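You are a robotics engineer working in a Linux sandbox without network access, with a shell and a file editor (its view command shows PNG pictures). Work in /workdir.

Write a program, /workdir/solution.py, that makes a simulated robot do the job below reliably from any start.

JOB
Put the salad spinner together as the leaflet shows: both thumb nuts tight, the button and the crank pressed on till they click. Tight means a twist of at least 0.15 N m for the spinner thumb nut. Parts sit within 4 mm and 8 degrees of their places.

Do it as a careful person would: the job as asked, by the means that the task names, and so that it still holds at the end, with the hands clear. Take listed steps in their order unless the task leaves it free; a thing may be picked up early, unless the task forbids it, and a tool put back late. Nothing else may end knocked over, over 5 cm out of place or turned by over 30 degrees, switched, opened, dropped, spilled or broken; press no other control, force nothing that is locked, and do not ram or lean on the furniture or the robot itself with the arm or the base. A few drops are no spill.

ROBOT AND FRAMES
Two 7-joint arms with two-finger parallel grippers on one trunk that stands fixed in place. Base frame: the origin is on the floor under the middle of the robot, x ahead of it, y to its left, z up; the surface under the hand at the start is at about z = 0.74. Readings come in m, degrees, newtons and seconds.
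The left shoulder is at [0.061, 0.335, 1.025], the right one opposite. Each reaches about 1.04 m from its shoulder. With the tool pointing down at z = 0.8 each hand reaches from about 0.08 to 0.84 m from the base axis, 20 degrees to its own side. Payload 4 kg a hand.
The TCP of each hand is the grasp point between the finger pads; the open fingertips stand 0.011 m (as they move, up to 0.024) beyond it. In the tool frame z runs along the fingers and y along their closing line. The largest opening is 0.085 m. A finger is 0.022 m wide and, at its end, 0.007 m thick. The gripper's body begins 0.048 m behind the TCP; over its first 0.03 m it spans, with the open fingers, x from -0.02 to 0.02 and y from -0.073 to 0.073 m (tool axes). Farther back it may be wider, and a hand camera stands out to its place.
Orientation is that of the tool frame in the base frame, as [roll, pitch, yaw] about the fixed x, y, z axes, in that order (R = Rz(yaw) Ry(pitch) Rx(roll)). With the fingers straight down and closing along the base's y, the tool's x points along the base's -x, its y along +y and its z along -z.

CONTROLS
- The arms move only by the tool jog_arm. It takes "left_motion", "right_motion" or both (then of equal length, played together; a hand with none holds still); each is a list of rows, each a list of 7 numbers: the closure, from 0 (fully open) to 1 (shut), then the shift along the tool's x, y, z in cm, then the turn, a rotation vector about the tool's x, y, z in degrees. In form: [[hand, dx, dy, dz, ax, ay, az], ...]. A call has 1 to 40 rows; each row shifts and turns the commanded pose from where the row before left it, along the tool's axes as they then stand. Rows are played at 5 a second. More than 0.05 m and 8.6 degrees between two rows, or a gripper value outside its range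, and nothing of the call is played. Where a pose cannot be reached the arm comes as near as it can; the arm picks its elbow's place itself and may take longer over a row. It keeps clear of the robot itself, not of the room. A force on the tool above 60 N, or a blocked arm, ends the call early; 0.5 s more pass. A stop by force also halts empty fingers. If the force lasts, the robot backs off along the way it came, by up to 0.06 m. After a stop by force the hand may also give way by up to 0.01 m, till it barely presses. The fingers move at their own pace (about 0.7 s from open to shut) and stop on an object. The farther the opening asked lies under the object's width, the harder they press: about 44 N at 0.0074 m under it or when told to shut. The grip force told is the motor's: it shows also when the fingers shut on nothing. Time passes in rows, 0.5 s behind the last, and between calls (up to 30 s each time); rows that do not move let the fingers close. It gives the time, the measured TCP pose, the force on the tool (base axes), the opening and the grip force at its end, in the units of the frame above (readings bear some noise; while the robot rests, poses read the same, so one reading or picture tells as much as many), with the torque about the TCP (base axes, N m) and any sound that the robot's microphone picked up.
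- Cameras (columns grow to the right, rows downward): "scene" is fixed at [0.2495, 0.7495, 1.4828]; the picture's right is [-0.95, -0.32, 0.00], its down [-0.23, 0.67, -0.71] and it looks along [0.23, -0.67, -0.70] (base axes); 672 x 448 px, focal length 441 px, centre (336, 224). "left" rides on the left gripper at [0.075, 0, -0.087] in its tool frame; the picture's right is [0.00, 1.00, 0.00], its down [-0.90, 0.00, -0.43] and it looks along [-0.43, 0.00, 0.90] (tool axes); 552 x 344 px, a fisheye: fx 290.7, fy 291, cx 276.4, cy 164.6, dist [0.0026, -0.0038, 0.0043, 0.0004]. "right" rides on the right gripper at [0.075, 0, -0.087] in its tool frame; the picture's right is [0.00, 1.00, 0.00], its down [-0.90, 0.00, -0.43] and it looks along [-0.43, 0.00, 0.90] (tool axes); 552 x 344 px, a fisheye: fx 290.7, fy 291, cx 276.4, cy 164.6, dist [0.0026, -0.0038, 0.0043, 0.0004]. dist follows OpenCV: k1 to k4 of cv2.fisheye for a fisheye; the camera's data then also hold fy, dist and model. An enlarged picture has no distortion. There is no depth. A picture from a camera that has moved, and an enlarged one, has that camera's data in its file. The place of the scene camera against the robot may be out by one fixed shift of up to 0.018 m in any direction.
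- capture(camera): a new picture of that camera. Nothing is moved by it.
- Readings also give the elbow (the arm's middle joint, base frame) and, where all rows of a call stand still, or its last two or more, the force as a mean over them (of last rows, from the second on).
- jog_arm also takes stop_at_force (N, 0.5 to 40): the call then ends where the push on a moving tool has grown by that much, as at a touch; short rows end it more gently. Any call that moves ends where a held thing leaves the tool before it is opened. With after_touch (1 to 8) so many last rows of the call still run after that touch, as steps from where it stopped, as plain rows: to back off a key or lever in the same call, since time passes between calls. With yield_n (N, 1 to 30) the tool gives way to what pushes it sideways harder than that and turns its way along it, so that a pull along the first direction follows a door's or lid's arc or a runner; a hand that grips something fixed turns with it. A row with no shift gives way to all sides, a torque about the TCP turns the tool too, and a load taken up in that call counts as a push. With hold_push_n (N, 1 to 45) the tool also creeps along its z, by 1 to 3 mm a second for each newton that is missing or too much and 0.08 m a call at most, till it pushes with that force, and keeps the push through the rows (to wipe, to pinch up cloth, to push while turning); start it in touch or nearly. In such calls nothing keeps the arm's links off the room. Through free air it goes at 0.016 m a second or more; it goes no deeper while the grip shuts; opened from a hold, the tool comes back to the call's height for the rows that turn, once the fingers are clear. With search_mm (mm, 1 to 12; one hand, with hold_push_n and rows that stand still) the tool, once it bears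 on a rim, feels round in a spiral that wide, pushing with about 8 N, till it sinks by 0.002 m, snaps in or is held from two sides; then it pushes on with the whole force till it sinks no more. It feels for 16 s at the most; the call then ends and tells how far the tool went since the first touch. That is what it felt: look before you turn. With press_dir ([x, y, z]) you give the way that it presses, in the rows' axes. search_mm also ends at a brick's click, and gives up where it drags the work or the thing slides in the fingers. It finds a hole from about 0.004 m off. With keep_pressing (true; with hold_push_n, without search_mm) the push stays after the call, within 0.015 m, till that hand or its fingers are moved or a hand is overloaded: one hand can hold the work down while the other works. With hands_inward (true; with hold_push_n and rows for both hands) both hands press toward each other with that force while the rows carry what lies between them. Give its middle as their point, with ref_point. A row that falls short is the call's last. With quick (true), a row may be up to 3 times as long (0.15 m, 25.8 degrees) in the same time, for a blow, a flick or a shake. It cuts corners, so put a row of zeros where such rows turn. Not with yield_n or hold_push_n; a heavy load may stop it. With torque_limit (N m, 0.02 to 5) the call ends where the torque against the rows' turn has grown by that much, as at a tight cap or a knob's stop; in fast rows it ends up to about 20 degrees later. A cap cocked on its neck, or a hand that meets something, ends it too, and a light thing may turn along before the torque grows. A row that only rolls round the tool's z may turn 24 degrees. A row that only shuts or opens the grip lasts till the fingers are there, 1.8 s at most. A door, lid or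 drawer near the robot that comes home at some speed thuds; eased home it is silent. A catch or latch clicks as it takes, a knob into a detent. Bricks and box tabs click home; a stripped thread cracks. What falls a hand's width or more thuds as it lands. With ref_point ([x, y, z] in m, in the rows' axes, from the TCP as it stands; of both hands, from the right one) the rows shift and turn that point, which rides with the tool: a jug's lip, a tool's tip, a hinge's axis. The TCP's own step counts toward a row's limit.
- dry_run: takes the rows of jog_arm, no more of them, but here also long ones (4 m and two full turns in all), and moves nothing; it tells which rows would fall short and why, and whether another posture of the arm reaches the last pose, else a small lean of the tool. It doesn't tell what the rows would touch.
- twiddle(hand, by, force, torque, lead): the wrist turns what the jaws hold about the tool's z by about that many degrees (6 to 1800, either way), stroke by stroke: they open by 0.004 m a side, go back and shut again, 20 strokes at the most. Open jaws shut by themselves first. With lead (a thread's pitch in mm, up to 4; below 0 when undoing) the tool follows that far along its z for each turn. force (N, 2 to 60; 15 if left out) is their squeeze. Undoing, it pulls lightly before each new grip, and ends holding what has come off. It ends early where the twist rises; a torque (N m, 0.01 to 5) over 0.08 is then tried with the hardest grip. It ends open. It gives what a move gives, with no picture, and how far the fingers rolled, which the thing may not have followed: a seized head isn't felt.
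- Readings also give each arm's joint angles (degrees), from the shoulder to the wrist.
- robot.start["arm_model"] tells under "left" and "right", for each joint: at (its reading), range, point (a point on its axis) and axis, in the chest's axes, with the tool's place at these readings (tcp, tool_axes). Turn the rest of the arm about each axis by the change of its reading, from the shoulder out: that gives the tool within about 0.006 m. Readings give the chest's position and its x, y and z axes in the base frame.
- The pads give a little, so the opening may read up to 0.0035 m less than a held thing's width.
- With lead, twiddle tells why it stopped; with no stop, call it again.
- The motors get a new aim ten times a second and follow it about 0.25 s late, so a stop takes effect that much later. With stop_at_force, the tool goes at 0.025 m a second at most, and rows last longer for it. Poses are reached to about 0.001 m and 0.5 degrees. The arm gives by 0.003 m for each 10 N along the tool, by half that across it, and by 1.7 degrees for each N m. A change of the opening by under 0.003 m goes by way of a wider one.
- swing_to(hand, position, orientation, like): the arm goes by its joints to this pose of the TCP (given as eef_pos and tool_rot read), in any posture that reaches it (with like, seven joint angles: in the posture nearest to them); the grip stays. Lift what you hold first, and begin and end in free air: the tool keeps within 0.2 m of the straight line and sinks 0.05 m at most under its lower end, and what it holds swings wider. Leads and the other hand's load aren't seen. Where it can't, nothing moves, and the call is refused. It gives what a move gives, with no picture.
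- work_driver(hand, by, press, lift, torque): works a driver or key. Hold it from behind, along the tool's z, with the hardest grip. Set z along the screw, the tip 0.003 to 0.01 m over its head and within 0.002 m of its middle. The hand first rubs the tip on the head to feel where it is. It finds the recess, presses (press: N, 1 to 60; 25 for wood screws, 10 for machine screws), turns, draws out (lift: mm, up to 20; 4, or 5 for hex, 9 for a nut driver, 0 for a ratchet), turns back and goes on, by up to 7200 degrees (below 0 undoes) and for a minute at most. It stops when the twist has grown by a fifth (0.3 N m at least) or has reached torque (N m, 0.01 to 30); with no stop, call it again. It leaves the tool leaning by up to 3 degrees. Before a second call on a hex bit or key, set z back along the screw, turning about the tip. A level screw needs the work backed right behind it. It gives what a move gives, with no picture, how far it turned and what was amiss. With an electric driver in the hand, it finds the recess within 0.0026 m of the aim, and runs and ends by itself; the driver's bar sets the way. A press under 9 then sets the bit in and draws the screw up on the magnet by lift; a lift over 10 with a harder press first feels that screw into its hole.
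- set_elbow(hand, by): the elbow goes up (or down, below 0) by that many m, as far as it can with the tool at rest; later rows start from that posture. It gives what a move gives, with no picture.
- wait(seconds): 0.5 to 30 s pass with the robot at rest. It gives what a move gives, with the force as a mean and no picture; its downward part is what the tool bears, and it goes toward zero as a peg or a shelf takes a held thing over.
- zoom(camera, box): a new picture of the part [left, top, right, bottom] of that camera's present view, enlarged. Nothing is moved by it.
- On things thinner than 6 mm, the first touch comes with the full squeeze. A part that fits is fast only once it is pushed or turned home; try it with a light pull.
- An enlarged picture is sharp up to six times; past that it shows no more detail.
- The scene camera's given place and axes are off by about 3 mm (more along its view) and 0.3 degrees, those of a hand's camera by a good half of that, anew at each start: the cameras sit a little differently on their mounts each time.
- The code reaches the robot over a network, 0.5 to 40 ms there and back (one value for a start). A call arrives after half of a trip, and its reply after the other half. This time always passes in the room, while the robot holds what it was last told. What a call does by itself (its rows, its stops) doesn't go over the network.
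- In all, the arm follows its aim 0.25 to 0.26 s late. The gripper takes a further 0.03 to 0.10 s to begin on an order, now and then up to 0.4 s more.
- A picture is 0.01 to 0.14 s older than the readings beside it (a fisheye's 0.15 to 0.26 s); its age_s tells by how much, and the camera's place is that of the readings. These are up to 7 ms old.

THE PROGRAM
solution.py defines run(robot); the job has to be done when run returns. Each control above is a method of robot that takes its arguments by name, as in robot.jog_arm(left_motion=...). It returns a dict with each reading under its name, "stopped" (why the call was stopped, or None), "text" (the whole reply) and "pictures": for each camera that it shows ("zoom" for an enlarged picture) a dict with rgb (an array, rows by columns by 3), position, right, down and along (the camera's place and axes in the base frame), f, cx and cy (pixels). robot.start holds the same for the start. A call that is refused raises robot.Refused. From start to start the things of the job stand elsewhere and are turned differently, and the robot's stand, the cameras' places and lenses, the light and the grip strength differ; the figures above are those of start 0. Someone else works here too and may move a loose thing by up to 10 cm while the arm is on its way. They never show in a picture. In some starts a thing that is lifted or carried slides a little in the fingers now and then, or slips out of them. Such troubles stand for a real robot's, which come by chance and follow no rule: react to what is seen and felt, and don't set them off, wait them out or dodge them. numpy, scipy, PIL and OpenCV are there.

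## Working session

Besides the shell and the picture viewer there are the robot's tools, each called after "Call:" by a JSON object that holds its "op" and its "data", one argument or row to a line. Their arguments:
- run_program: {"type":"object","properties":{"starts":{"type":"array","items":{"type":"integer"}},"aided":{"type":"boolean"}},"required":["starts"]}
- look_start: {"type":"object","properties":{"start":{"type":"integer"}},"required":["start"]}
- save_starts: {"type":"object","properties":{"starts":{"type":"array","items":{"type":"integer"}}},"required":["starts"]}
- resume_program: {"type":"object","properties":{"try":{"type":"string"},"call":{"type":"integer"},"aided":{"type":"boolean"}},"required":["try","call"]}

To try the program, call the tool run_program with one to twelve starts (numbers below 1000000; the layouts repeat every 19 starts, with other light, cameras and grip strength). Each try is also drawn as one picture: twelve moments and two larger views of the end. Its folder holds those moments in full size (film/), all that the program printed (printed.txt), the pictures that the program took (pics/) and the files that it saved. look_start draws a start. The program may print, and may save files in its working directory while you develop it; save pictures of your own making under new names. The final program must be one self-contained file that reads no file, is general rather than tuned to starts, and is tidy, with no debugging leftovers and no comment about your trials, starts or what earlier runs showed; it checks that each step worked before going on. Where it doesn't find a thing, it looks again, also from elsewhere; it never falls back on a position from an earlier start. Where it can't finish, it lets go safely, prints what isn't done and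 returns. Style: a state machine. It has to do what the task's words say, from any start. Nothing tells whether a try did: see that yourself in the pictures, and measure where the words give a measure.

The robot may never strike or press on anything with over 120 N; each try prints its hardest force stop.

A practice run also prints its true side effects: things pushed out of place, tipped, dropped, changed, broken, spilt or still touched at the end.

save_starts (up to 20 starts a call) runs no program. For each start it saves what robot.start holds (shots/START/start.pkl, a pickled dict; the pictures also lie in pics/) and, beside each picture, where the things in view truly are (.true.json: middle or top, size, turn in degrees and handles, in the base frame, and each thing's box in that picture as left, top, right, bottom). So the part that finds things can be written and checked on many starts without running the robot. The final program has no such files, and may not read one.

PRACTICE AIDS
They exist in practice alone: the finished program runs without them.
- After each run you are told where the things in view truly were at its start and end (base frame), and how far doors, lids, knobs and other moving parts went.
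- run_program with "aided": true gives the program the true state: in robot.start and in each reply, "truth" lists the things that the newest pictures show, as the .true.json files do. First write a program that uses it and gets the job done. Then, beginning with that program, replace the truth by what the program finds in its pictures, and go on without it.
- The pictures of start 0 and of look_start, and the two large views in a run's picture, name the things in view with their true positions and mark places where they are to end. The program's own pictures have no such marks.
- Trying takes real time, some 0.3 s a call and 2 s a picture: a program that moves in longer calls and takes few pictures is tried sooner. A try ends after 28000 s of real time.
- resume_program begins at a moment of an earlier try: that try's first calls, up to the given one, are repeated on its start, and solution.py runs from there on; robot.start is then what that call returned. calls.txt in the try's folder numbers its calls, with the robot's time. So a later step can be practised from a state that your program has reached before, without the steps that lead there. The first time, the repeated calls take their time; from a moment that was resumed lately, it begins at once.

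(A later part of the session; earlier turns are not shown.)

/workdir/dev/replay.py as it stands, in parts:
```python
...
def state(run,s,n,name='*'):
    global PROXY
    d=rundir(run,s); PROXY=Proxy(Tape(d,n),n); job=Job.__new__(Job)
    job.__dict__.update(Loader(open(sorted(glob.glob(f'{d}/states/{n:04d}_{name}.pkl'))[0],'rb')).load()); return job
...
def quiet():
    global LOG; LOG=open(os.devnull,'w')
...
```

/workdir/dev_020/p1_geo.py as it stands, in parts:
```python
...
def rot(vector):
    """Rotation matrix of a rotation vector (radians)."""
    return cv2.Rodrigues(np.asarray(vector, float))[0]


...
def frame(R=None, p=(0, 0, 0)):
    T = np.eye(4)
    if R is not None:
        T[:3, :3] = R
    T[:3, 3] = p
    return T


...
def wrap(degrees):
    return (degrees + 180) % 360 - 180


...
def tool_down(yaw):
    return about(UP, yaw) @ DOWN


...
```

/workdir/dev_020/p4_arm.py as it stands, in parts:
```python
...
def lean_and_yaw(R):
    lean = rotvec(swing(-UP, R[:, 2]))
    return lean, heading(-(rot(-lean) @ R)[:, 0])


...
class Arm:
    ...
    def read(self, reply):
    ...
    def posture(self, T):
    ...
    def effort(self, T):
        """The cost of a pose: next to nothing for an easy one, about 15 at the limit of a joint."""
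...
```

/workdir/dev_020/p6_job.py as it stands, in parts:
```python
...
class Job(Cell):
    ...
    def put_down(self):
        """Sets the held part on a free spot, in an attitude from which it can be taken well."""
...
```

Call:
{"op": "run_program", "data": {
  "starts": [1,19,21,23,28,29,30,33,34,36],
  "aided": true
}}

```text
start 1: the program ran to its end; ended at 1162 s after 901 calls; force stops 0; side effects: none; picture: runs/020_start1/film.png
truly, at the start (base frame, m): spinner bowl middle [0.588, -0.072, 0.79], turned -95.0 degrees; pivot bush middle [0.586, 0.133, 0.756], turned -96.0 degrees; spinner basket middle [0.713, 0.303, 0.787], turned -158.0 degrees; drive disc middle [0.485, 0.132, 0.769], turned -90.0 degrees; spinner lid middle [0.63, -0.287, 0.771], turned -89.0 degrees; red pinion middle [0.465, -0.049, 0.748], turned -151.0 degrees; blue idler gear middle [0.657, -0.407, 0.756], turned -158.0 degrees; orange crank gear middle [0.421, -0.113, 0.76], turned -34.0 degrees; brake plunger middle [0.694, -0.608, 0.758], turned 161.0 degrees; gear cover middle [0.461, -0.468, 0.759], turned 32.0 degrees; spinner thumb nut middle [0.419, 0.004, 0.747], turned -117.0 degrees; spinner thumb nut middle [0.689, 0.103, 0.755], turned -19.0 degrees; brake button middle [0.665, 0.435, 0.747], turned 138.0 degrees; spinner crank middle [0.41, -0.197, 0.761], turned -86.0 degrees; grey salad spinner board middle [0.57, -0.338, 0.752], turned -89.0 degrees; white salad spinner board middle [0.561, 0.198, 0.744], turned -90.0 degrees
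truly, at the end (base frame, m): spinner bowl middle [0.585, -0.072, 0.79], turned -95.0 degrees; pivot bush middle [0.585, -0.072, 0.752], turned -118.0 degrees; spinner basket middle [0.584, -0.072, 0.786], turned 167.0 degrees; drive disc middle [0.584, -0.072, 0.84], turned -108.0 degrees; spinner lid middle [0.585, -0.072, 0.856], turned -90.0 degrees; red pinion middle [0.584, -0.072, 0.851], turned 36.0 degrees; blue idler gear middle [0.584, -0.094, 0.851], turned -116.0 degrees; orange crank gear middle [0.585, -0.126, 0.863], turned -75.0 degrees; brake plunger middle [0.585, -0.048, 0.861], turned -111.0 degrees; gear cover middle [0.586, -0.079, 0.855], turned -90.0 degrees; spinner thumb nut middle [0.585, -0.016, 0.874], turned 64.0 degrees; spinner thumb nut middle [0.602, -0.085, 0.874], turned 87.0 degrees; brake button middle [0.585, -0.048, 0.878], turned 63.0 degrees; spinner crank middle [0.563, -0.126, 0.892], turned -90.0 degrees; white salad spinner board middle [0.561, 0.198, 0.744], turned -90.0 degrees; grey salad spinner board middle [0.57, -0.338, 0.752], turned -89.0 degrees
The salad spinner is put together.
done 13 calls 901 cpu 46

start 19: the program ran to its end; ended at 1177 s after 914 calls; force stops 0; side effects: none; picture: runs/020_start19/film.png
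truly, at the start (base frame, m): spinner bowl middle [0.384, -0.075, 0.79], turned 1.0 degrees; pivot bush middle [0.398, 0.403, 0.748], turned 71.0 degrees; spinner basket middle [0.615, 0.295, 0.787], turned 162.0 degrees; drive disc middle [0.377, 0.146, 0.769], turned 10.0 degrees; spinner lid middle [0.531, -0.295, 0.771], turned -90.0 degrees; red pinion middle [0.304, -0.538, 0.748], turned 22.0 degrees; blue idler gear middle [0.387, -0.219, 0.756], turned 62.0 degrees; orange crank gear middle [0.365, -0.492, 0.768], turned -144.0 degrees; brake plunger middle [0.573, -0.469, 0.766], turned -123.0 degrees; gear cover middle [0.405, -0.321, 0.759], turned -90.0 degrees; spinner thumb nut middle [0.366, 0.451, 0.747], turned 90.0 degrees; spinner thumb nut middle [0.43, 0.308, 0.755], turned -13.0 degrees; brake button middle [0.496, 0.292, 0.755], turned -62.0 degrees; spinner crank middle [0.493, -0.524, 0.757], turned 169.0 degrees; white salad spinner board middle [0.471, 0.205, 0.744], turned -90.0 degrees; grey salad spinner board middle [0.471, -0.345, 0.752], turned -90.0 degrees
truly, at the end (base frame, m): spinner bowl middle [0.385, -0.069, 0.79], turned -1.0 degrees; pivot bush middle [0.385, -0.069, 0.752], turned 11.0 degrees; spinner basket middle [0.384, -0.069, 0.786], turned 113.0 degrees; drive disc middle [0.384, -0.068, 0.84], turned -13.0 degrees; spinner lid middle [0.384, -0.069, 0.856], turned -91.0 degrees; red pinion middle [0.384, -0.068, 0.851], turned -8.0 degrees; blue idler gear middle [0.384, -0.091, 0.851], turned 166.0 degrees; orange crank gear middle [0.384, -0.123, 0.863], turned -75.0 degrees; brake plunger middle [0.385, -0.045, 0.861], turned -39.0 degrees; gear cover middle [0.385, -0.076, 0.855], turned -90.0 degrees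; spinner thumb nut middle [0.401, -0.082, 0.874], turned 158.0 degrees; spinner thumb nut middle [0.385, -0.013, 0.874], turned 86.0 degrees; brake button middle [0.385, -0.045, 0.878], turned -122.0 degrees; spinner crank middle [0.362, -0.122, 0.893], turned -91.0 degrees; white salad spinner board middle [0.471, 0.205, 0.744], turned -90.0 degrees; grey salad spinner board middle [0.471, -0.345, 0.752], turned -90.0 degrees
The salad spinner is put together.
done 13 calls 914 cpu 53 8:take:er is no longer where it was 8:search

start 21: the program ran to its end; ended at 1185 s after 913 calls; force stops 0; side effects: none; picture: runs/020_start21/film.png
truly, at the start (base frame, m): spinner bowl middle [0.503, 0.13, 0.79], turned -81.0 degrees; pivot bush middle [0.279, 0.482, 0.748], turned 17.0 degrees; spinner basket middle [0.584, 0.495, 0.787], turned 74.0 degrees; drive disc middle [0.395, 0.339, 0.769], turned -90.0 degrees; spinner lid middle [0.531, -0.095, 0.771], turned -90.0 degrees; red pinion middle [0.317, 0.052, 0.748], turned -107.0 degrees; blue idler gear middle [0.523, -0.34, 0.748], turned -175.0 degrees; orange crank gear middle [0.289, -0.041, 0.76], turned -75.0 degrees; brake plunger middle [0.493, -0.222, 0.766], turned -178.0 degrees; gear cover middle [0.405, -0.121, 0.759], turned -90.0 degrees; spinner thumb nut middle [0.356, 0.177, 0.747], turned -129.0 degrees; spinner thumb nut middle [0.435, 0.512, 0.755], turned 151.0 degrees; brake button middle [0.528, 0.345, 0.755], turned 47.0 degrees; spinner crank middle [0.38, -0.287, 0.765], turned 78.0 degrees; grey salad spinner board middle [0.471, -0.145, 0.752], turned -90.0 degrees; white salad spinner board middle [0.471, 0.405, 0.744], turned -90.0 degrees
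truly, at the end (base frame, m): spinner bowl middle [0.504, 0.132, 0.79], turned -82.0 degrees; pivot bush middle [0.504, 0.132, 0.752], turned -78.0 degrees; spinner basket middle [0.504, 0.132, 0.786], turned 32.0 degrees; drive disc middle [0.504, 0.132, 0.84], turned -109.0 degrees; spinner lid middle [0.504, 0.132, 0.856], turned -92.0 degrees; red pinion middle [0.504, 0.132, 0.851], turned 12.0 degrees; blue idler gear middle [0.503, 0.109, 0.851], turned -122.0 degrees; orange crank gear middle [0.502, 0.078, 0.863], turned -92.0 degrees; brake plunger middle [0.505, 0.156, 0.861], turned -47.0 degrees; gear cover middle [0.504, 0.125, 0.855], turned -91.0 degrees; spinner thumb nut middle [0.52, 0.118, 0.874], turned 81.0 degrees; spinner thumb nut middle [0.506, 0.188, 0.874], turned -118.0 degrees; brake button middle [0.505, 0.156, 0.878], turned -25.0 degrees; spinner crank middle [0.481, 0.078, 0.892], turned -91.0 degrees; grey salad spinner board middle [0.471, -0.145, 0.752], turned -90.0 degrees; white salad spinner board middle [0.471, 0.405, 0.744], turned -90.0 degrees
The salad spinner is put together.
done 13 calls 913 cpu 58 4:take:on is no longer where it was 4:search

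start 23: the program ran to its end; ended at 1373 s after 1121 calls; force stops 0; side effects: none; picture: runs/020_start23/film.png
truly, at the start (base frame, m): spinner bowl middle [0.405, 0.008, 0.79], turned -1.0 degrees; pivot bush middle [0.522, 0.196, 0.756], turned 129.0 degrees; spinner basket middle [0.526, 0.45, 0.787], turned -129.0 degrees; drive disc middle [0.395, 0.239, 0.769], turned -90.0 degrees; spinner lid middle [0.531, -0.195, 0.771], turned -90.0 degrees; red pinion middle [0.543, 0.141, 0.748], turned 158.0 degrees; blue idler gear middle [0.281, -0.052, 0.748], turned -127.0 degrees; orange crank gear middle [0.4, -0.453, 0.76], turned 100.0 degrees; brake plunger middle [0.296, -0.212, 0.758], turned -168.0 degrees; gear cover middle [0.405, -0.221, 0.759], turned -90.0 degrees; spinner thumb nut middle [0.613, 0.19, 0.755], turned -49.0 degrees; spinner thumb nut middle [0.304, 0.364, 0.751], turned 70.0 degrees; brake button middle [0.409, 0.136, 0.747], turned -178.0 degrees; spinner crank middle [0.545, -0.382, 0.765], turned -117.0 degrees; white salad spinner board middle [0.471, 0.305, 0.744], turned -90.0 degrees; grey salad spinner board middle [0.471, -0.245, 0.752], turned -90.0 degrees
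truly, at the end (base frame, m): spinner bowl middle [0.407, 0.005, 0.79], turned -2.0 degrees; pivot bush middle [0.407, 0.006, 0.752], turned 106.0 degrees; spinner basket middle [0.406, 0.005, 0.786], turned 176.0 degrees; drive disc middle [0.406, 0.005, 0.84], turned -114.0 degrees; spinner lid middle [0.406, 0.006, 0.856], turned -92.0 degrees; red pinion middle [0.406, 0.005, 0.851], turned 137.0 degrees; blue idler gear middle [0.406, -0.017, 0.851], turned -42.0 degrees; orange crank gear middle [0.405, -0.048, 0.863], turned 164.0 degrees; brake plunger middle [0.407, 0.029, 0.861], turned -150.0 degrees; gear cover middle [0.407, -0.002, 0.855], turned -90.0 degrees; spinner thumb nut middle [0.408, 0.062, 0.874], turned 76.0 degrees; spinner thumb nut middle [0.423, -0.008, 0.874], turned 149.0 degrees; brake button middle [0.407, 0.029, 0.878], turned 18.0 degrees; spinner crank middle [0.384, -0.048, 0.893], turned -92.0 degrees; white salad spinner board middle [0.471, 0.305, 0.744], turned -90.0 degrees; grey salad spinner board middle [0.471, -0.245, 0.752], turned -90.0 degrees
The salad spinner is put together.
done 13 calls 1121 cpu 55 8:take:er is no longer where it was 8:search 10:put_down

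start 28: the program ran to its end; ended at 1127 s after 879 calls; force stops 0; side effects: none; picture: runs/020_start28/film.png
truly, at the start (base frame, m): spinner bowl middle [0.455, -0.023, 0.79], turned -11.0 degrees; pivot bush middle [0.419, 0.517, 0.748], turned -110.0 degrees; spinner basket middle [0.578, 0.324, 0.787], turned 156.0 degrees; drive disc middle [0.344, 0.225, 0.769], turned -172.0 degrees; spinner lid middle [0.481, -0.245, 0.771], turned -90.0 degrees; red pinion middle [0.334, -0.552, 0.748], turned -110.0 degrees; blue idler gear middle [0.283, -0.563, 0.748], turned -67.0 degrees; orange crank gear middle [0.248, -0.003, 0.76], turned -25.0 degrees; brake plunger middle [0.366, -0.421, 0.766], turned 177.0 degrees; gear cover middle [0.478, -0.467, 0.757], turned -167.0 degrees; spinner thumb nut middle [0.244, 0.057, 0.747], turned -36.0 degrees; spinner thumb nut middle [0.315, -0.026, 0.747], turned -134.0 degrees; brake button middle [0.414, 0.389, 0.755], turned 91.0 degrees; spinner crank middle [0.329, -0.344, 0.765], turned -86.0 degrees; grey salad spinner board middle [0.421, -0.295, 0.752], turned -90.0 degrees; white salad spinner board middle [0.421, 0.255, 0.744], turned -90.0 degrees
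truly, at the end (base frame, m): spinner bowl middle [0.453, -0.022, 0.79], turned -11.0 degrees; pivot bush middle [0.454, -0.022, 0.752], turned 179.0 degrees; spinner basket middle [0.453, -0.021, 0.786], turned 121.0 degrees; drive disc middle [0.453, -0.022, 0.84], turned 164.0 degrees; spinner lid middle [0.453, -0.022, 0.856], turned -94.0 degrees; red pinion middle [0.453, -0.022, 0.851], turned -135.0 degrees; blue idler gear middle [0.452, -0.044, 0.851], turned 5.0 degrees; orange crank gear middle [0.45, -0.076, 0.863], turned -48.0 degrees; brake plunger middle [0.455, 0.002, 0.861], turned -120.0 degrees; gear cover middle [0.454, -0.029, 0.855], turned -93.0 degrees; spinner thumb nut middle [0.47, -0.036, 0.874], turned 106.0 degrees; spinner thumb nut middle [0.457, 0.034, 0.874], turned -78.0 degrees; brake button middle [0.455, 0.002, 0.879], turned 12.0 degrees; spinner crank middle [0.429, -0.075, 0.892], turned -92.0 degrees; white salad spinner board middle [0.421, 0.255, 0.744], turned -90.0 degrees; grey salad spinner board middle [0.421, -0.295, 0.752], turned -90.0 degrees
The salad spinner is put together.
done 13 calls 879 cpu 41

start 29: the program ran to its end; ended at 1254 s after 975 calls; force stops 0; side effects: none; picture: runs/020_start29/film.png
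truly, at the start (base frame, m): spinner bowl middle [0.502, -0.027, 0.79], turned -179.0 degrees; pivot bush middle [0.3, 0.454, 0.748], turned 4.0 degrees; spinner basket middle [0.611, 0.299, 0.787], turned -88.0 degrees; drive disc middle [0.395, 0.189, 0.769], turned -90.0 degrees; spinner lid middle [0.531, -0.245, 0.771], turned -90.0 degrees; red pinion middle [0.339, -0.361, 0.756], turned 163.0 degrees; blue idler gear middle [0.325, 0.015, 0.748], turned 116.0 degrees; orange crank gear middle [0.577, -0.401, 0.768], turned -89.0 degrees; brake plunger middle [0.406, -0.553, 0.758], turned -106.0 degrees; gear cover middle [0.405, -0.271, 0.759], turned -90.0 degrees; spinner thumb nut middle [0.357, -0.072, 0.747], turned -21.0 degrees; spinner thumb nut middle [0.443, 0.385, 0.755], turned 2.0 degrees; brake button middle [0.336, 0.066, 0.747], turned -19.0 degrees; spinner crank middle [0.481, -0.486, 0.757], turned 87.0 degrees; grey salad spinner board middle [0.471, -0.295, 0.752], turned -90.0 degrees; white salad spinner board middle [0.471, 0.255, 0.744], turned -90.0 degrees
truly, at the end (base frame, m): spinner bowl middle [0.505, -0.027, 0.79], turned -179.0 degrees; spinner basket middle [0.505, -0.027, 0.786], turned -120.0 degrees; drive disc middle [0.504, -0.028, 0.84], turned -110.0 degrees; spinner lid middle [0.505, -0.028, 0.856], turned -89.0 degrees; red pinion middle [0.505, -0.028, 0.851], turned 162.0 degrees; blue idler gear middle [0.506, -0.05, 0.851], turned 54.0 degrees; orange crank gear middle [0.507, -0.082, 0.863], turned -42.0 degrees; brake plunger middle [0.505, -0.004, 0.861], turned -2.0 degrees; gear cover middle [0.506, -0.035, 0.855], turned -87.0 degrees; spinner thumb nut middle [0.522, -0.04, 0.874], turned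 93.0 degrees; spinner thumb nut middle [0.504, 0.028, 0.874], turned 100.0 degrees; brake button middle [0.505, -0.004, 0.878], turned -9.0 degrees; spinner crank middle [0.485, -0.082, 0.893], turned -87.0 degrees; white salad spinner board middle [0.471, 0.255, 0.744], turned -90.0 degrees; grey salad spinner board middle [0.471, -0.295, 0.752], turned -90.0 degrees
The salad spinner is put together.
done 13 calls 975 cpu 64 5:carry:t arm was stopped on its way 5:recover:r slipped out of the fingers 5:search 12:take:nk is no longer where it was 12:take:nk is no longer where it was

start 30: the program ran to its end; ended at 1276 s after 992 calls; force stops 0; side effects: none; picture: runs/020_start30/film.png
truly, at the start (base frame, m): spinner bowl middle [0.415, -0.033, 0.79], turned -173.0 degrees; pivot bush middle [0.447, 0.317, 0.756], turned 62.0 degrees; spinner basket middle [0.575, 0.313, 0.787], turned -3.0 degrees; drive disc middle [0.37, 0.189, 0.769], turned 177.0 degrees; spinner lid middle [0.481, -0.245, 0.771], turned -90.0 degrees; red pinion middle [0.274, -0.083, 0.748], turned 90.0 degrees; blue idler gear middle [0.546, -0.376, 0.756], turned 133.0 degrees; orange crank gear middle [0.266, -0.455, 0.766], turned -15.0 degrees; brake plunger middle [0.457, -0.39, 0.766], turned -109.0 degrees; gear cover middle [0.301, -0.34, 0.759], turned 25.0 degrees; spinner thumb nut middle [0.32, 0.515, 0.747], turned 88.0 degrees; spinner thumb nut middle [0.428, 0.523, 0.747], turned 159.0 degrees; brake button middle [0.278, 0.302, 0.755], turned 144.0 degrees; spinner crank middle [0.356, -0.45, 0.754], turned 99.0 degrees; grey salad spinner board middle [0.421, -0.295, 0.752], turned -90.0 degrees; white salad spinner board middle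 [0.421, 0.255, 0.744], turned -90.0 degrees
truly, at the end (base frame, m): spinner bowl middle [0.415, -0.03, 0.79], turned -170.0 degrees; pivot bush middle [0.416, -0.03, 0.752], turned 14.0 degrees; spinner basket middle [0.416, -0.031, 0.786], turned -44.0 degrees; drive disc middle [0.415, -0.031, 0.84], turned 151.0 degrees; spinner lid middle [0.415, -0.031, 0.856], turned -91.0 degrees; red pinion middle [0.415, -0.031, 0.851], turned -74.0 degrees; blue idler gear middle [0.414, -0.053, 0.851], turned -166.0 degrees; orange crank gear middle [0.414, -0.085, 0.863], turned -31.0 degrees; brake plunger middle [0.416, -0.007, 0.861], turned -28.0 degrees; gear cover middle [0.415, -0.038, 0.855], turned -90.0 degrees; spinner thumb nut middle [0.432, -0.044, 0.874], turned 152.0 degrees; spinner thumb nut middle [0.416, 0.025, 0.874], turned -130.0 degrees; brake button middle [0.416, -0.007, 0.878], turned 88.0 degrees; spinner crank middle [0.466, -0.31, 0.765], turned -51.0 degrees; grey salad spinner board middle [0.421, -0.295, 0.752], turned -90.0 degrees; white salad spinner board middle [0.421, 0.255, 0.744], turned -90.0 degrees
Stopped: the right arm could not reach far enough
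Not done: crank
done 12 calls 992 cpu 50 12:put_down 12:put_down 12:put_down:m could not reach far enough 12:put_down 12:put_down:m could not reach far enough 12:put_down 12:put_down:m could not reach far enough 12:put_down 12:recover:m could not reach far enough 12:recover:m could not reach far enough 12:recover:m could not reach far enough 12:recover:m could not reach far enough 12:recover:m could not reach far enough 12:recover:m could not reach far enough 12:recover:m could not reach far enough 12:recover:m could not reach far enough 12:recover:m could not reach far enough 12:recover:m could not reach far enough 12:recover:m could not reach far enough 12:recover:m could not reach far enough 12:recover:m could not reach far enough 12:recover:m could not reach far enough

start 33: the program ran to its end; ended at 1238 s after 972 calls; force stops 0; side effects: none; picture: runs/020_start33/film.png
truly, at the start (base frame, m): spinner bowl middle [0.473, -0.013, 0.79], turned -74.0 degrees; pivot bush middle [0.295, 0.342, 0.756], turned -18.0 degrees; spinner basket middle [0.57, 0.365, 0.787], turned 168.0 degrees; drive disc middle [0.343, 0.221, 0.769], turned -89.0 degrees; spinner lid middle [0.481, -0.245, 0.771], turned -90.0 degrees; red pinion middle [0.331, 0.083, 0.748], turned -178.0 degrees; blue idler gear middle [0.328, -0.185, 0.756], turned 35.0 degrees; orange crank gear middle [0.27, -0.258, 0.768], turned 12.0 degrees; brake plunger middle [0.322, -0.098, 0.758], turned -71.0 degrees; gear cover middle [0.326, -0.468, 0.757], turned -44.0 degrees; spinner thumb nut middle [0.276, 0.041, 0.747], turned 21.0 degrees; spinner thumb nut middle [0.522, 0.173, 0.755], turned -28.0 degrees; brake button middle [0.573, 0.219, 0.755], turned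 64.0 degrees; spinner crank middle [0.559, -0.506, 0.757], turned 42.0 degrees; grey salad spinner board middle [0.421, -0.295, 0.752], turned -90.0 degrees; salad spinner leaflet middle [0.745, -0.075, 0.873], turned -87.0 degrees
truly, at the end (base frame, m): spinner bowl middle [0.479, -0.008, 0.79], turned -75.0 degrees; spinner basket middle [0.479, -0.008, 0.786], turned 123.0 degrees; spinner lid middle [0.479, -0.008, 0.856], turned -92.0 degrees; orange crank gear middle [0.478, -0.062, 0.863], turned 16.0 degrees; brake plunger middle [0.48, 0.016, 0.861], turned -94.0 degrees; gear cover middle [0.479, -0.015, 0.855], turned -90.0 degrees; spinner thumb nut middle [0.496, -0.021, 0.874], turned 177.0 degrees; spinner thumb nut middle [0.48, 0.048, 0.874], turned 95.0 degrees; brake button middle [0.48, 0.016, 0.878], turned 47.0 degrees; spinner crank middle [0.457, -0.059, 0.893], turned -98.0 degrees; grey salad spinner board middle [0.421, -0.295, 0.752], turned -90.0 degrees; white salad spinner board middle [0.417, 0.289, 0.744], turned -89.0 degrees
The salad spinner is put together.
done 13 calls 972 cpu 58 11:carry:t arm was stopped on its way 11:recover:n slipped out of the fingers 11:search

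start 34: the program ran to its end; ended at 1383 s after 1084 calls; force stops 0; side effects: none; picture: runs/020_start34/film.png
truly, at the start (base frame, m): spinner bowl middle [0.531, 0.037, 0.79], turned -98.0 degrees; pivot bush middle [0.459, 0.435, 0.756], turned -114.0 degrees; spinner basket middle [0.636, 0.409, 0.787], turned 81.0 degrees; drive disc middle [0.395, 0.239, 0.769], turned -90.0 degrees; spinner lid middle [0.531, -0.195, 0.771], turned -90.0 degrees; red pinion middle [0.341, 0.08, 0.748], turned 107.0 degrees; blue idler gear middle [0.3, 0.019, 0.748], turned 96.0 degrees; orange crank gear middle [0.329, -0.31, 0.768], turned 94.0 degrees; brake plunger middle [0.459, -0.439, 0.758], turned 42.0 degrees; gear cover middle [0.405, -0.221, 0.759], turned -90.0 degrees; spinner thumb nut middle [0.58, 0.533, 0.747], turned -96.0 degrees; spinner thumb nut middle [0.574, 0.169, 0.755], turned -151.0 degrees; brake button middle [0.539, 0.241, 0.755], turned 101.0 degrees; spinner crank middle [0.307, -0.099, 0.761], turned -151.0 degrees; grey salad spinner board middle [0.471, -0.245, 0.752], turned -90.0 degrees; white salad spinner board middle [0.471, 0.305, 0.744], turned -90.0 degrees
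truly, at the end (base frame, m): spinner bowl middle [0.531, 0.039, 0.79], turned -99.0 degrees; spinner basket middle [0.531, 0.038, 0.786], turned 43.0 degrees; drive disc middle [0.531, 0.039, 0.84], turned -107.0 degrees; spinner lid middle [0.53, 0.038, 0.856], turned -88.0 degrees; red pinion middle [0.53, 0.038, 0.851], turned 107.0 degrees; blue idler gear middle [0.531, 0.016, 0.851], turned 114.0 degrees; orange crank gear middle [0.532, -0.016, 0.863], turned 115.0 degrees; brake plunger middle [0.53, 0.062, 0.861], turned 132.0 degrees; gear cover middle [0.531, 0.031, 0.855], turned -88.0 degrees; spinner thumb nut middle [0.547, 0.026, 0.874], turned -30.0 degrees; spinner thumb nut middle [0.529, 0.094, 0.874], turned -84.0 degrees; brake button middle [0.53, 0.062, 0.878], turned 47.0 degrees; spinner crank middle [0.51, -0.017, 0.892], turned -88.0 degrees; grey salad spinner board middle [0.471, -0.245, 0.752], turned -90.0 degrees; white salad spinner board middle [0.471, 0.305, 0.744], turned -90.0 degrees
The salad spinner is put together.
done 13 calls 1084 cpu 72 5:take:ar is no longer where it was 5:search 12:carry:t arm was stopped on its way 12:recover:k slipped out of the fingers 12:search 12:put_down:k slipped out of the fingers 12:put_down 12:put_down:t arm was stopped on its way 12:put_down 12:recover:k slipped out of the fingers 12:search 12:put_down

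start 36: the program ran to its end; ended at 1152 s after 874 calls; force stops 0; side effects: none; picture: runs/020_start36/film.png
truly, at the start (base frame, m): spinner bowl middle [0.471, 0.035, 0.79], turned -101.0 degrees; pivot bush middle [0.267, 0.379, 0.756], turned -126.0 degrees; spinner basket middle [0.547, 0.34, 0.787], turned 8.0 degrees; drive disc middle [0.345, 0.239, 0.769], turned -90.0 degrees; spinner lid middle [0.475, -0.192, 0.771], turned -92.0 degrees; red pinion middle [0.44, -0.405, 0.748], turned 0.0 degrees; blue idler gear middle [0.354, -0.102, 0.756], turned 87.0 degrees; orange crank gear middle [0.292, -0.216, 0.768], turned -95.0 degrees; brake plunger middle [0.311, -0.03, 0.758], turned -145.0 degrees; gear cover middle [0.318, -0.336, 0.759], turned -9.0 degrees; spinner thumb nut middle [0.353, 0.451, 0.755], turned 27.0 degrees; spinner thumb nut middle [0.274, 0.056, 0.747], turned -115.0 degrees; brake button middle [0.392, 0.372, 0.755], turned -29.0 degrees; spinner crank middle [0.497, -0.377, 0.765], turned -127.0 degrees; white salad spinner board middle [0.421, 0.305, 0.744], turned -90.0 degrees; grey salad spinner board middle [0.414, -0.24, 0.752], turned -92.0 degrees
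truly, at the end (base frame, m): spinner bowl middle [0.474, 0.038, 0.79], turned -103.0 degrees; pivot bush middle [0.474, 0.038, 0.752], turned 176.0 degrees; spinner basket middle [0.475, 0.038, 0.786], turned -30.0 degrees; drive disc middle [0.475, 0.038, 0.84], turned -117.0 degrees; spinner lid middle [0.475, 0.038, 0.856], turned -90.0 degrees; red pinion middle [0.475, 0.038, 0.851], turned -114.0 degrees; blue idler gear middle [0.474, 0.016, 0.851], turned 126.0 degrees; orange crank gear middle [0.475, -0.016, 0.863], turned -79.0 degrees; brake plunger middle [0.475, 0.062, 0.861], turned -126.0 degrees; gear cover middle [0.476, 0.031, 0.855], turned -90.0 degrees; spinner thumb nut middle [0.475, 0.094, 0.874], turned 132.0 degrees; spinner thumb nut middle [0.492, 0.025, 0.874], turned 23.0 degrees; brake button middle [0.475, 0.062, 0.878], turned -95.0 degrees; spinner crank middle [0.454, -0.015, 0.892], turned -94.0 degrees; grey salad spinner board middle [0.414, -0.24, 0.752], turned -92.0 degrees; white salad spinner board middle [0.421, 0.305, 0.744], turned -90.0 degrees
The salad spinner is put together.
done 13 calls 874 cpu 47
```

```bash
cd /workdir/runs/020_start30; n=$(grep -n "^== 12 crank prepare" log.txt | head -1 | cut -d: -f1); tail -n +$n log.txt | grep -v "zoom\|wait" | sed -E 's/ F \[[^]]*\]//; s/Mz[-0-9.]+ //; s/right hand out of reach, approached as far as the arm can/OOR/; s/ +/ /g' | cut -c1-230 | head -120
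```

```text
== 12 crank prepare call 863
 #864 1113s l jog_6 [ 434.2 111.8 1050.7] yaw-179.9 [0.2 0.2] gap85.1/0N j7 -34 el [ 18 28 143] 
 #865 1115s l jog_6 [ 440.2 329.8 1058.2] yaw-180.0 [-0.1 0. ] gap85.1/0N j7 -0 el [ 14 34 144] 
 #866 1116s r jog_4 [ 434.3 -248.2 1049.4] yaw179.9 [-0.1 0. ] gap68.5/0N j7 -9 el [ 14 -30 144] 
 #867 1118s r jog_4 [ 423.5 -106.9 1039.7] yaw179.8 [-0.1 0.1] gap68.5/0N j7 -29 el [ 16 -26 142] 
 #868 1118s r jog_1 [ 423.5 -106.8 1039.7] yaw179.9 [ 0. -0.] gap85.2/0N j7 -29 el [ 16 -26 143] 
 #871 1121s r jog_5 [ 421.5 47.6 1039.3] yaw179.9 [-0.1 0.1] gap85.2/0N j7 -44 el [ 20 -17 139] 
 best_fit[gauge_spinner] q0.83 covered lid c[414.4 -31.1 861.1] foot833.2 tilt0.0 yaw-89.9 | err [-0.6 -0.1 22.2] true tilt 0 yaw -91.0
 best_fit[gauge_spinner] q0.83 covered lid c[414.4 -31.1 861.1] foot833.2 tilt0.0 yaw-89.9 | err [-0.6 -0.1 22.2] true tilt 0 yaw -91.0
 best_fit[gauge_seat] q0.59 orange crank gear c[413.9 -85.2 863.3] foot843.3 tilt0.1 yaw-89.9 | err [-0.1 -0.2 0.2] true tilt 0 yaw -31.0
== 12 crank find call 873
 #874 1125s r jog_6 [ 319.9 -149.4 1040.9] yaw-180.0 [ 0.6 -9.2] gap85.2/0N j7 -43 el [ 5 -35 144] 
 #875 1127s r jog_6 [ 217.7 -347.3 1038.7] yaw-179.7 [ -0. -17.9] gap85.2/0N j7 -34 el [-14 -52 134] 
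 #876 1130s r swin from [ 43 -41 14 132 19 73 -34] like [-11 -36 0 132 -4 66 12] got [-10 -36 2 132 -3 67 12] [ 217.5 -346.3 1039.4] yaw179.9 [ -0.1 -18.1] gap85.2/0N j7 12 el [-19 -29 137] 
 #879 1133s r jog_6 [ 392.9 -448.4 1038.9] yaw-179.8 [0.2 0.2] gap85.2/0N j7 22 el [ 11 -35 144] 
 measure[examine] q0.81 crank c[ 356.2 -450.3 754.2] foot757.8 tilt88.4 yaw-72.9 | err [ 0.2 -0.3 3.1] true tilt 88 yaw 95.0
 plan_fitting None 0.0s
 plan_turning ('w', 0.019, 'gap', 0.033, 'tcp', array([ -0. , -20.2, 2.6]), 'lean 92', 'slant 12') 2.2s
== 12 crank take call 881
 #882 1138s r jog_4 [ 357.3 -447. 910.6] yaw-170.5 [ 6.9 -0.1] gap33.3/0N j7 46 el [ 16 -37 144] 
 #883 1139s r jog_3 [ 330.8 -448. 812.2] yaw-163.3 [12. -0.2] gap33.3/0N j7 70 el [ 22 -43 140] 
 best_fit[take] q0.85 crank c[ 355.8 -450.2 753.9] foot757.6 tilt87.8 yaw-73.1 | err [-0.2 -0.2 2.6] true tilt 88 yaw 95.0
 #886 1141s r jog_4 stop=5.0 [ 330.7 -444.9 796.6] yaw-163.4 [12.5 -0.7] gap33.3/0N j7 73 el [ 23 -45 139] 
 #887 1144s r jog_10 stop=5.0 [ 331. -440.4 777.5] yaw-163.4 [12.5 -0.7] gap33.3/0N j7 74 el [ 24 -46 138] 
 #888 1145s r jog_1 [ 331. -440.5 777.5] yaw-163.4 [12.5 -0.7] gap19.2/24N j7 74 el [ 24 -46 138] 
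 best_fit[fit_held] q0.79 crank c[ 356. -450.9 754. ] foot757.5 tilt87.3 yaw-72.7 | err [-1. 0.1 2.8] true tilt 88 yaw 97.0
 #891 1147s r jog_5 [ 332.3 -441. 793.1] yaw-163.4 [12.5 -0.7] gap19.2/24N j7 72 el [ 24 -45 139] 
== 12 crank put_down call 891
 plan_putting_down crank c[ 435.8 -339.7 762.9] foot766.5 tilt88.4 yaw-12.9
 #892 1148s r jog_1 [ 332.2 -440. 819.6] yaw-163.4 [12.5 -0.7] gap19.2/24N j7 69 el [ 22 -43 140] 
 #893 1150s r jog_5 [ 376.8 -394.2 818.6] yaw-130.2 [9.1 5.5] gap19.2/24N j7 75 el [ 25 -41 139] 
 #894 1151s r jog_4 [ 414.1 -355.7 819.1] yaw-103.4 [6. 9.9] gap19.2/24N j7 84 el [ 28 -39 138] 
 #895 1152s r jog_3 stop=7 [ 413.9 -357.1 804.8] yaw-103.5 [6. 9.9] gap19.2/24N j7 84 el [ 29 -39 137] 
 #896 1158s r jog_27 stop=4 [ 414.4 -355.4 784.3] yaw-103.1 [6.2 9.9] gap19.2/24N j7 86 el [ 31 -39 136] stopped in row 26 (right hand): the force on the tool changed by as much as was asked; the commanded pose now lies on the row
 #897 1159s r jog_1 [ 415.4 -355.5 784.2] yaw-103.1 [6.2 9.9] gap27.3/0N j7 85 el [ 31 -39 136] 
 #898 1160s r jog_3 [ 420.9 -357.8 818.4] yaw-103.1 [6.2 9.8] gap27.3/0N j7 85 el [ 29 -39 137] 
== 12 crank prepare call 898
== 12 crank find call 898
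 #899 1162s r jog_6 [ 449.4 -349.2 940.2] yaw-145.1 [2.8 4.5] gap27.3/0N j7 43 el [ 21 -34 142] 
 #900 1164s r jog_5 [ 473.2 -339.4 1040.3] yaw179.8 [ 0.2 -0. ] gap27.3/0N j7 4 el [ 17 -32 143] 
 #901 1165s r jog_1 [ 472.5 -339.4 1039.8] yaw179.8 [0.2 0.2] gap85.0/0N j7 4 el [ 17 -32 143] 
 #904 1168s r jog_6 [ 297.3 -238.3 1041.2] yaw-179.9 [ -0.3 -18.1] gap85.0/0N j7 -30 el [ -7 -38 142] 
 measure[examine] q0.79 crank c[ 433.5 -338.1 756. ] foot756.1 tilt90.5 yaw-10.9 | err [-0.5 -0.1 -1. ] true tilt 90 yaw -11.0
 plan_fitting None 0.0s
 plan_turning ('w', 0.02, 'gap', 0.034, 'tcp', array([ 43.3, -21. , 36.9]), 'lean 84', 'slant 6') 2.8s
== 12 crank take call 906
 #907 1174s r jog_6 [ 385.9 -285.2 915. ] yaw-136.7 [-3.6 -7.4] gap33.8/0N j7 26 el [ 13 -31 144] 
 #908 1175s r jog_5 [ 457.1 -323.9 810.2] yaw-100.9 [-6.4 1.3] gap33.8/0N j7 64 el [ 29 -32 138] 
 best_fit[take] q0.83 crank c[ 433.3 -339.1 756.6] foot756.4 tilt90.4 yaw-11.4 | err [-0.7 -1.1 -0.2] true tilt 90 yaw -11.0
 #911 1178s r jog_3 stop=5.0 [ 455.6 -327.9 797.9] yaw-101.6 [-6.4 0.4] gap33.8/0N j7 63 el [ 30 -32 138] 
 #912 1180s r jog_11 stop=5.0 [ 456.4 -328.7 778.7] yaw-101.6 [-6.3 0.4] gap33.8/0N j7 63 el [ 31 -31 136] 
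 #913 1181s r jog_1 [ 457.6 -328.9 778.9] yaw-101.5 [-6.4 0.3] gap20.4/24N j7 63 el [ 31 -31 136] 
 best_fit[fit_held] q0.72 crank c[ 433.4 -339.2 756.9] foot756.5 tilt89.9 yaw-11.3 | err [-0.6 -1.2 -0. ] true tilt 90 yaw -8.0
 #916 1184s r jog_5 [ 457.9 -328.8 793.8] yaw-101.6 [-6.3 0.4] gap20.4/23N j7 63 el [ 30 -32 137] 
== 12 crank put_down call 916
 plan_putting_down crank c[ 466.5 -249.9 758.8] foot758.9 tilt90.5 yaw-150.9
 #917 1185s r jog_1 [ 457.9 -329.7 814.9] yaw-101.5 [-6.3 0.3] gap20.4/24N j7 64 el [ 28 -32 138] 
 #918 1187s r jog_7 [ 456.4 -308.1 816.5] yaw-152.7 [-1.9 1.6] gap20.4/24N j7 28 el [ 28 -29 138] 
 #919 1188s r jog_6 [ 455.8 -289.9 815.4] yaw163.4 [1.4 2.8] gap20.4/24N j7 -4 el [ 28 -26 137] 
 #920 1190s r jog_6 [ 455.7 -273.4 814.1] yaw119.2 [5.3 3.4] gap20.4/24N j7 -37 el [ 29 -24 137] 
 #921 1191s r jog_4 stop=7 [ 454.7 -272.8 797.9] yaw119.3 [5.3 3.4] gap20.4/24N j7 -35 el [ 30 -24 136] 
 #922 1197s r jog_26 stop=4 [ 454.9 -272.7 778.9] yaw119.3 [5.3 3.4] gap20.4/24N j7 -33 el [ 31 -24 135] stopped in row 23 (right hand): the force on the tool changed by as much as was asked; the commanded pose now lies on the row
 #923 1198s r jog_1 [ 454.9 -272.7 778.9] yaw119.3 [5.3 3.4] gap28.1/0N j7 -33 el [ 31 -24 135] 
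 #924 1199s r jog_3 [ 456.6 -276.8 813.6] yaw119.3 [5.3 3.3] gap28.1/0N j7 -36 el [ 29 -24 137] 
== 12 crank prepare call 924
== 12 crank find call 924
 #925 1200s r jog_5 [ 483.4 -261.6 939.6] yaw152.7 [2.5 1.4] gap28.1/0N j7 -22 el [ 22 -26 141] 
 #926 1202s r jog_4 [ 500.9 -250.4 1040.9] yaw179.9 [0.2 0.1] gap28.1/0N j7 -3 el [ 19 -28 142] 
 #927 1203s r jog_1 [ 501.2 -249.9 1040.7] yaw-179.9 [0.2 0. ] gap85.4/0N j7 -3 el [ 19 -28 142] 
 #930 1206s r jog_6 [ 327.4 -355.4 1037.8] yaw-179.8 [ -0. -18.1] gap85.4/0N j7 -7 el [ -7 -39 142] 
 measure[examine] q0.85 crank c[ 466.1 -251.2 757.6] foot756.9 tilt88.7 yaw-150.2 | err [-0.9 -0.2 0.4] true tilt 90 yaw -150.0
 plan_fitting None 0.0s
 plan_turning ('w', 0.02, 'gap', 0.034, 'tcp', array([ 43.3, -18.3, 45.3]), 'lean 60', 'slant 29') 0.7s
== 12 crank take call 932
 #933 1210s r jog_5 [ 396.7 -323.7 924.1] yaw149.9 [12.5 -1.7] gap33.9/0N j7 3 el [ 16 -30 143] 
 #934 1213s r jog_5 [ 469.4 -296.7 805.7] yaw119.4 [24.7 14.9] gap33.9/0N j7 -16 el [ 37 -29 130] 
 best_fit[take] q0.84 crank c[ 466.4 -250. 758.1] foot757.7 tilt89.7 yaw-150.1 | err [-0.6 1. 1.2] true tilt 90 yaw -150.0
 #937 1215s r jog_4 stop=5.0 [ 465.2 -288.1 794.6] yaw120.0 [25.5 15.3] gap33.9/0N j7 -14 el [ 38 -29 130] 
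 #938 1218s r jog_11 stop=5.0 [ 459.3 -278.5 776.6] yaw120.0 [25.5 15.3] gap33.9/0N j7 -13 el [ 38 -29 129] 
 #939 1219s r jog_1 [ 459.2 -278.6 776.5] yaw119.4 [25.6 15. ] gap20.3/24N j7 -13 el [ 38 -29 129] 
 best_fit[fit_held] q0.76 crank c[ 467.3 -249.5 758.4] foot758.3 tilt90.3 yaw-150.1 | err [-0.7 0.5 0.6] true tilt 90 yaw -154.0
 #942 1221s r jog_5 [ 458.8 -279.2 794.3] yaw119.4 [25.6 15. ] gap20.3/24N j7 -15 el [ 37 -28 130] 
== 12 crank put_down call 942
 plan_putting_down crank c[ 466. -309.9 765.7] foot752.4 tilt21.5 yaw-140.0
 #943 1222s r jog_1 [ 459.4 -279. 811.1] yaw119.7 [25.5 15.1] gap20.3/24N j7 -16 el [ 37 -28 131] 
 #944 1224s r jog_7 [ 455.4 -283.2 816.6] yaw169.6 [16.5 6.3] gap20.3/24N j7 26 el [ 31 -29 136] 
 #945 1226s r jog_7 [ 451.3 -288.5 829.2] yaw-140.3 [ 7.5 -2.8] gap20.3/23N j7 63 el [ 26 -30 140] 
 #946 1228s r jog_6 [ 449.6 -292.8 836.5] yaw-97.0 [ 0. -10.6] gap20.3/24N j7 84 el [ 23 -30 141] 
 #947 1230s r jog_6 [ 445.3 -297.2 828.7] yaw-53.7 [ -7.2 -18.3] gap20.3/24N j7 95 el [ 22 -25 141] 
 #948 1232s r jog_6 [ 442.4 -301.8 810.7] yaw-11.1 [-15.4 -26.1] gap20.3/24N j7 114 el [ 20 -11 135] 
 #949 1234s r set_ by=0.3 [ 442.6 -301.8 811.1] yaw-11.2 [-15.4 -26.1] gap20.3/24N j7 155 el [ 21 -14 137] OOR: row 1
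 #950 1236s r jog_6 [ 440.5 -306.3 812.4] yaw31.8 [-23.1 -33.9] gap20.3/24N j7 156 el [ 16 0 128] 
 #951 1237s r set_ by=0.3 [ 440.4 -306.3 812.3] yaw31.6 [-23.1 -34. ] gap20.3/24N j7 175 el [ 18 -3 130] OOR: row 1
 #952 1238s r jog_6 [ 439.1 -307.1 811.6] yaw56.3 [-28.1 -38. ] gap20.3/24N j7 176 el [ 13 3 122] OOR: row 4 (row 4: joint 4, 7 at its end (1 is at the shoulder); short by 0.003 m and 4.0 degrees)
 TROUBLE 12 put_down the right arm could not reach far enough
== 12 crank recover call 952
== 12 crank put_down call 952
 plan_putting_down crank c[ 466. -309.9 765.7] foot752.4 tilt21.5 yaw-140.0
 #953 1240s r jog_5 [ 439.3 -308.8 811.4] yaw83.5 [-32.6 -42.6] gap20.3/24N j7 176 el [ 8 8 113] OOR: row 5 (row 5: joint 4, 7 at its end (1 is at the shoulder); short by 0.004 m and 7.0 degrees)
 TROUBLE 12 put_down the right arm could not reach far enough
== 12 crank recover call 953
== 12 crank put_down call 953
 plan_putting_down crank c[ 466. -309.9 765.7] foot752.4 tilt21.5 yaw-140.0
 #954 1241s r jog_1 [ 438.5 -308.5 813.5] yaw83.3 [-32.7 -42.5] gap20.3/24N j7 174 el [ 8 8 113] 
 #955 1244s r jog_5 [ 433.1 -313. 812. ] yaw117.9 [-38.1 -49.1] gap20.3/24N j7 176 el [ 0 9 97] 
 #956 1244s r set_ by=0.3 [ 433.1 -312.9 812. ] yaw117.9 [-38.1 -49.1] gap20.3/25N j7 176 el [ 0 9 97] OOR: row 1
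 #957 1246s r jog_4 stop=7 [ 432.2 -314. 796.2] yaw117.9 [-38.1 -49.1] gap20.3/24N j7 169 el [-1 8 93] 
 #958 1251s r jog_27 stop=4 [ 433.3 -314.3 776.4] yaw117.7 [-38.2 -49.3] gap20.3/24N j7 169 el [-1 7 93] stopped in row 23 (right hand): the force on the tool changed by as much as was asked; the commanded pose now lies on the row
 #959 1252s r jog_1 [ 433.3 -314.4 776.4] yaw117.7 [-38.2 -49.3] gap27.8/0N j7 169 el [-1 7 93] 
 #960 1253s r jog_3 [ 432.2 -312.2 777.6] yaw117.8 [-38. -49.3] gap27.8/0N j7 169 el [-1 7 94] OOR: row 1 (row 1: the arm would meet the robot's body; short by 0.008 m and 0.0 degrees)
 TROUBLE 12 put_down the right arm could not reach far enough
== 12 crank recover call 960
 #961 1253s r jog_1 [ 432.3 -312.4 777.7] yaw117.7 [-38.2 -49.3] gap27.8/0N j7 169 el [-1 7 94] 
 #962 1254s r jog_3 [ 432.3 -312.4 777.7] yaw117.7 [-38.2 -49.3] gap27.8/0N j7 169 el [-1 8 93] OOR: row 1 (row 1: the arm would meet the robot's body; short by 0.012 m and 0.0 degrees)
 TROUBLE 12 recover the right arm could not reach far enough
== 12 crank recover call 962
 #963 1255s r jog_1 [ 432.3 -312.4 777.7] yaw117.7 [-38.2 -49.3] gap27.8/0N j7 169 el [-1 8 93] 
 #964 1256s r jog_3 [ 432.3 -312.4 777.7] yaw117.7 [-38.2 -49.3] gap27.8/0N j7 169 el [-1 8 93] OOR: row 1 (row 1: the arm would meet the robot's body; short by 0.011 m and 0.0 degrees)
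 TROUBLE 12 recover the right arm could not reach far enough
== 12 crank recover call 964
```

```bash
cd /workdir/dev; cat > /tmp/w2.py <<'EOF'
exec(open('/workdir/dev/replay.py').read())
quiet()
job=state(20,30,942,'put_down'); arm=job.arm; got=[]
def travel(a,T): got.append(T); raise StopIteration
job.travel=travel
try: job.put_down()
except StopIteration: pass
B=got[0]; print('joints',arm.joints); A=arm.aim
print('A',np.array(arm.posture(A)[2:]),arm.effort(A)); print('B',np.array(arm.posture(B)[2:]),arm.effort(B))
(la,ya),(lb,yb)=lean_and_yaw(A[:3,:3]),lean_and_yaw(B[:3,:3]); d=B[:3,3]-A[:3,3]
for turn in wrap(yb-ya)+np.array([-360,0,360]):
    print(turn)
    for s in np.linspace(0,1,9):
        P=frame(rot(la+(lb-la)*s)@tool_down(ya+turn*s),A[:3,3]+d*s); print('   ',np.array(arm.posture(P)[2:]),round(arm.effort(P)))
EOF
python3 /tmp/w2.py
```

```text
joints [ 9.5 48.6 30.7 99.7 45.5 70.1 14.8]
A [ -9.1  46.   98.2  26.4  58.7 147.3] 0.09822819389989736
B [  49.6   60.9  141.7 -103.7   65.6  310.6] 11.701042351335396
-361.91362924252434
    [ -9.1  46.   98.2  26.4  58.7 147.3] 0
    [ -5.6  39.4 107.5  24.1  44.7  99. ] 0
    [ -0.8  34.2 116.4  19.5  30.   47. ] 3
    [  5.5  30.8 124.7   2.9  15.3 341.2] 115
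    [ 13.4  30.3 132.1 -77.1  10.2 209.7] 27
    [  22.7   33.3  138.2 -112.9   24.5  119.6] 7
    [  32.6   40.1  142.1 -115.9   40.9   58.9] 14
    [  42.    50.   143.4 -111.5   55.     3.2] 74
    [  49.6   60.9  141.7 -103.7   65.6  310.6] 12
-1.9136292425243369
    [ -9.1  46.   98.2  26.4  58.7 147.3] 0
    [ -5.6  39.4 107.5  24.1  44.7 144. ] 0
    [ -0.8  34.2 116.4  19.5  30.  137. ] 0
    [  5.5  30.8 124.7   2.9  15.3 116.2] 9
    [ 13.4  30.3 132.1 -77.1  10.2  29.7] 27
    [  22.7   33.3  138.2 -112.9   24.5  344.6] 145
    [  32.6   40.1  142.1 -115.9   40.9  328.9] 47
    [  42.    50.   143.4 -111.5   55.   318.2] 26
    [  49.6   60.9  141.7 -103.7   65.6  310.6] 12
358.08637075747566
    [ -9.1  46.   98.2  26.4  58.7 147.3] 0
    [ -5.6  39.4 107.5  24.1  44.7 189. ] 0
    [ -0.8  34.2 116.4  19.5  30.  227. ] 0
    [  5.5  30.8 124.7   2.9  15.3 251.2] 9
    [ 13.4  30.3 132.1 -77.1  10.2 209.7] 27
    [  22.7   33.3  138.2 -112.9   24.5  209.6] 7
    [  32.6   40.1  142.1 -115.9   40.9  238.9] 14
    [  42.    50.   143.4 -111.5   55.   273.2] 26
    [  49.6   60.9  141.7 -103.7   65.6  310.6] 12
```

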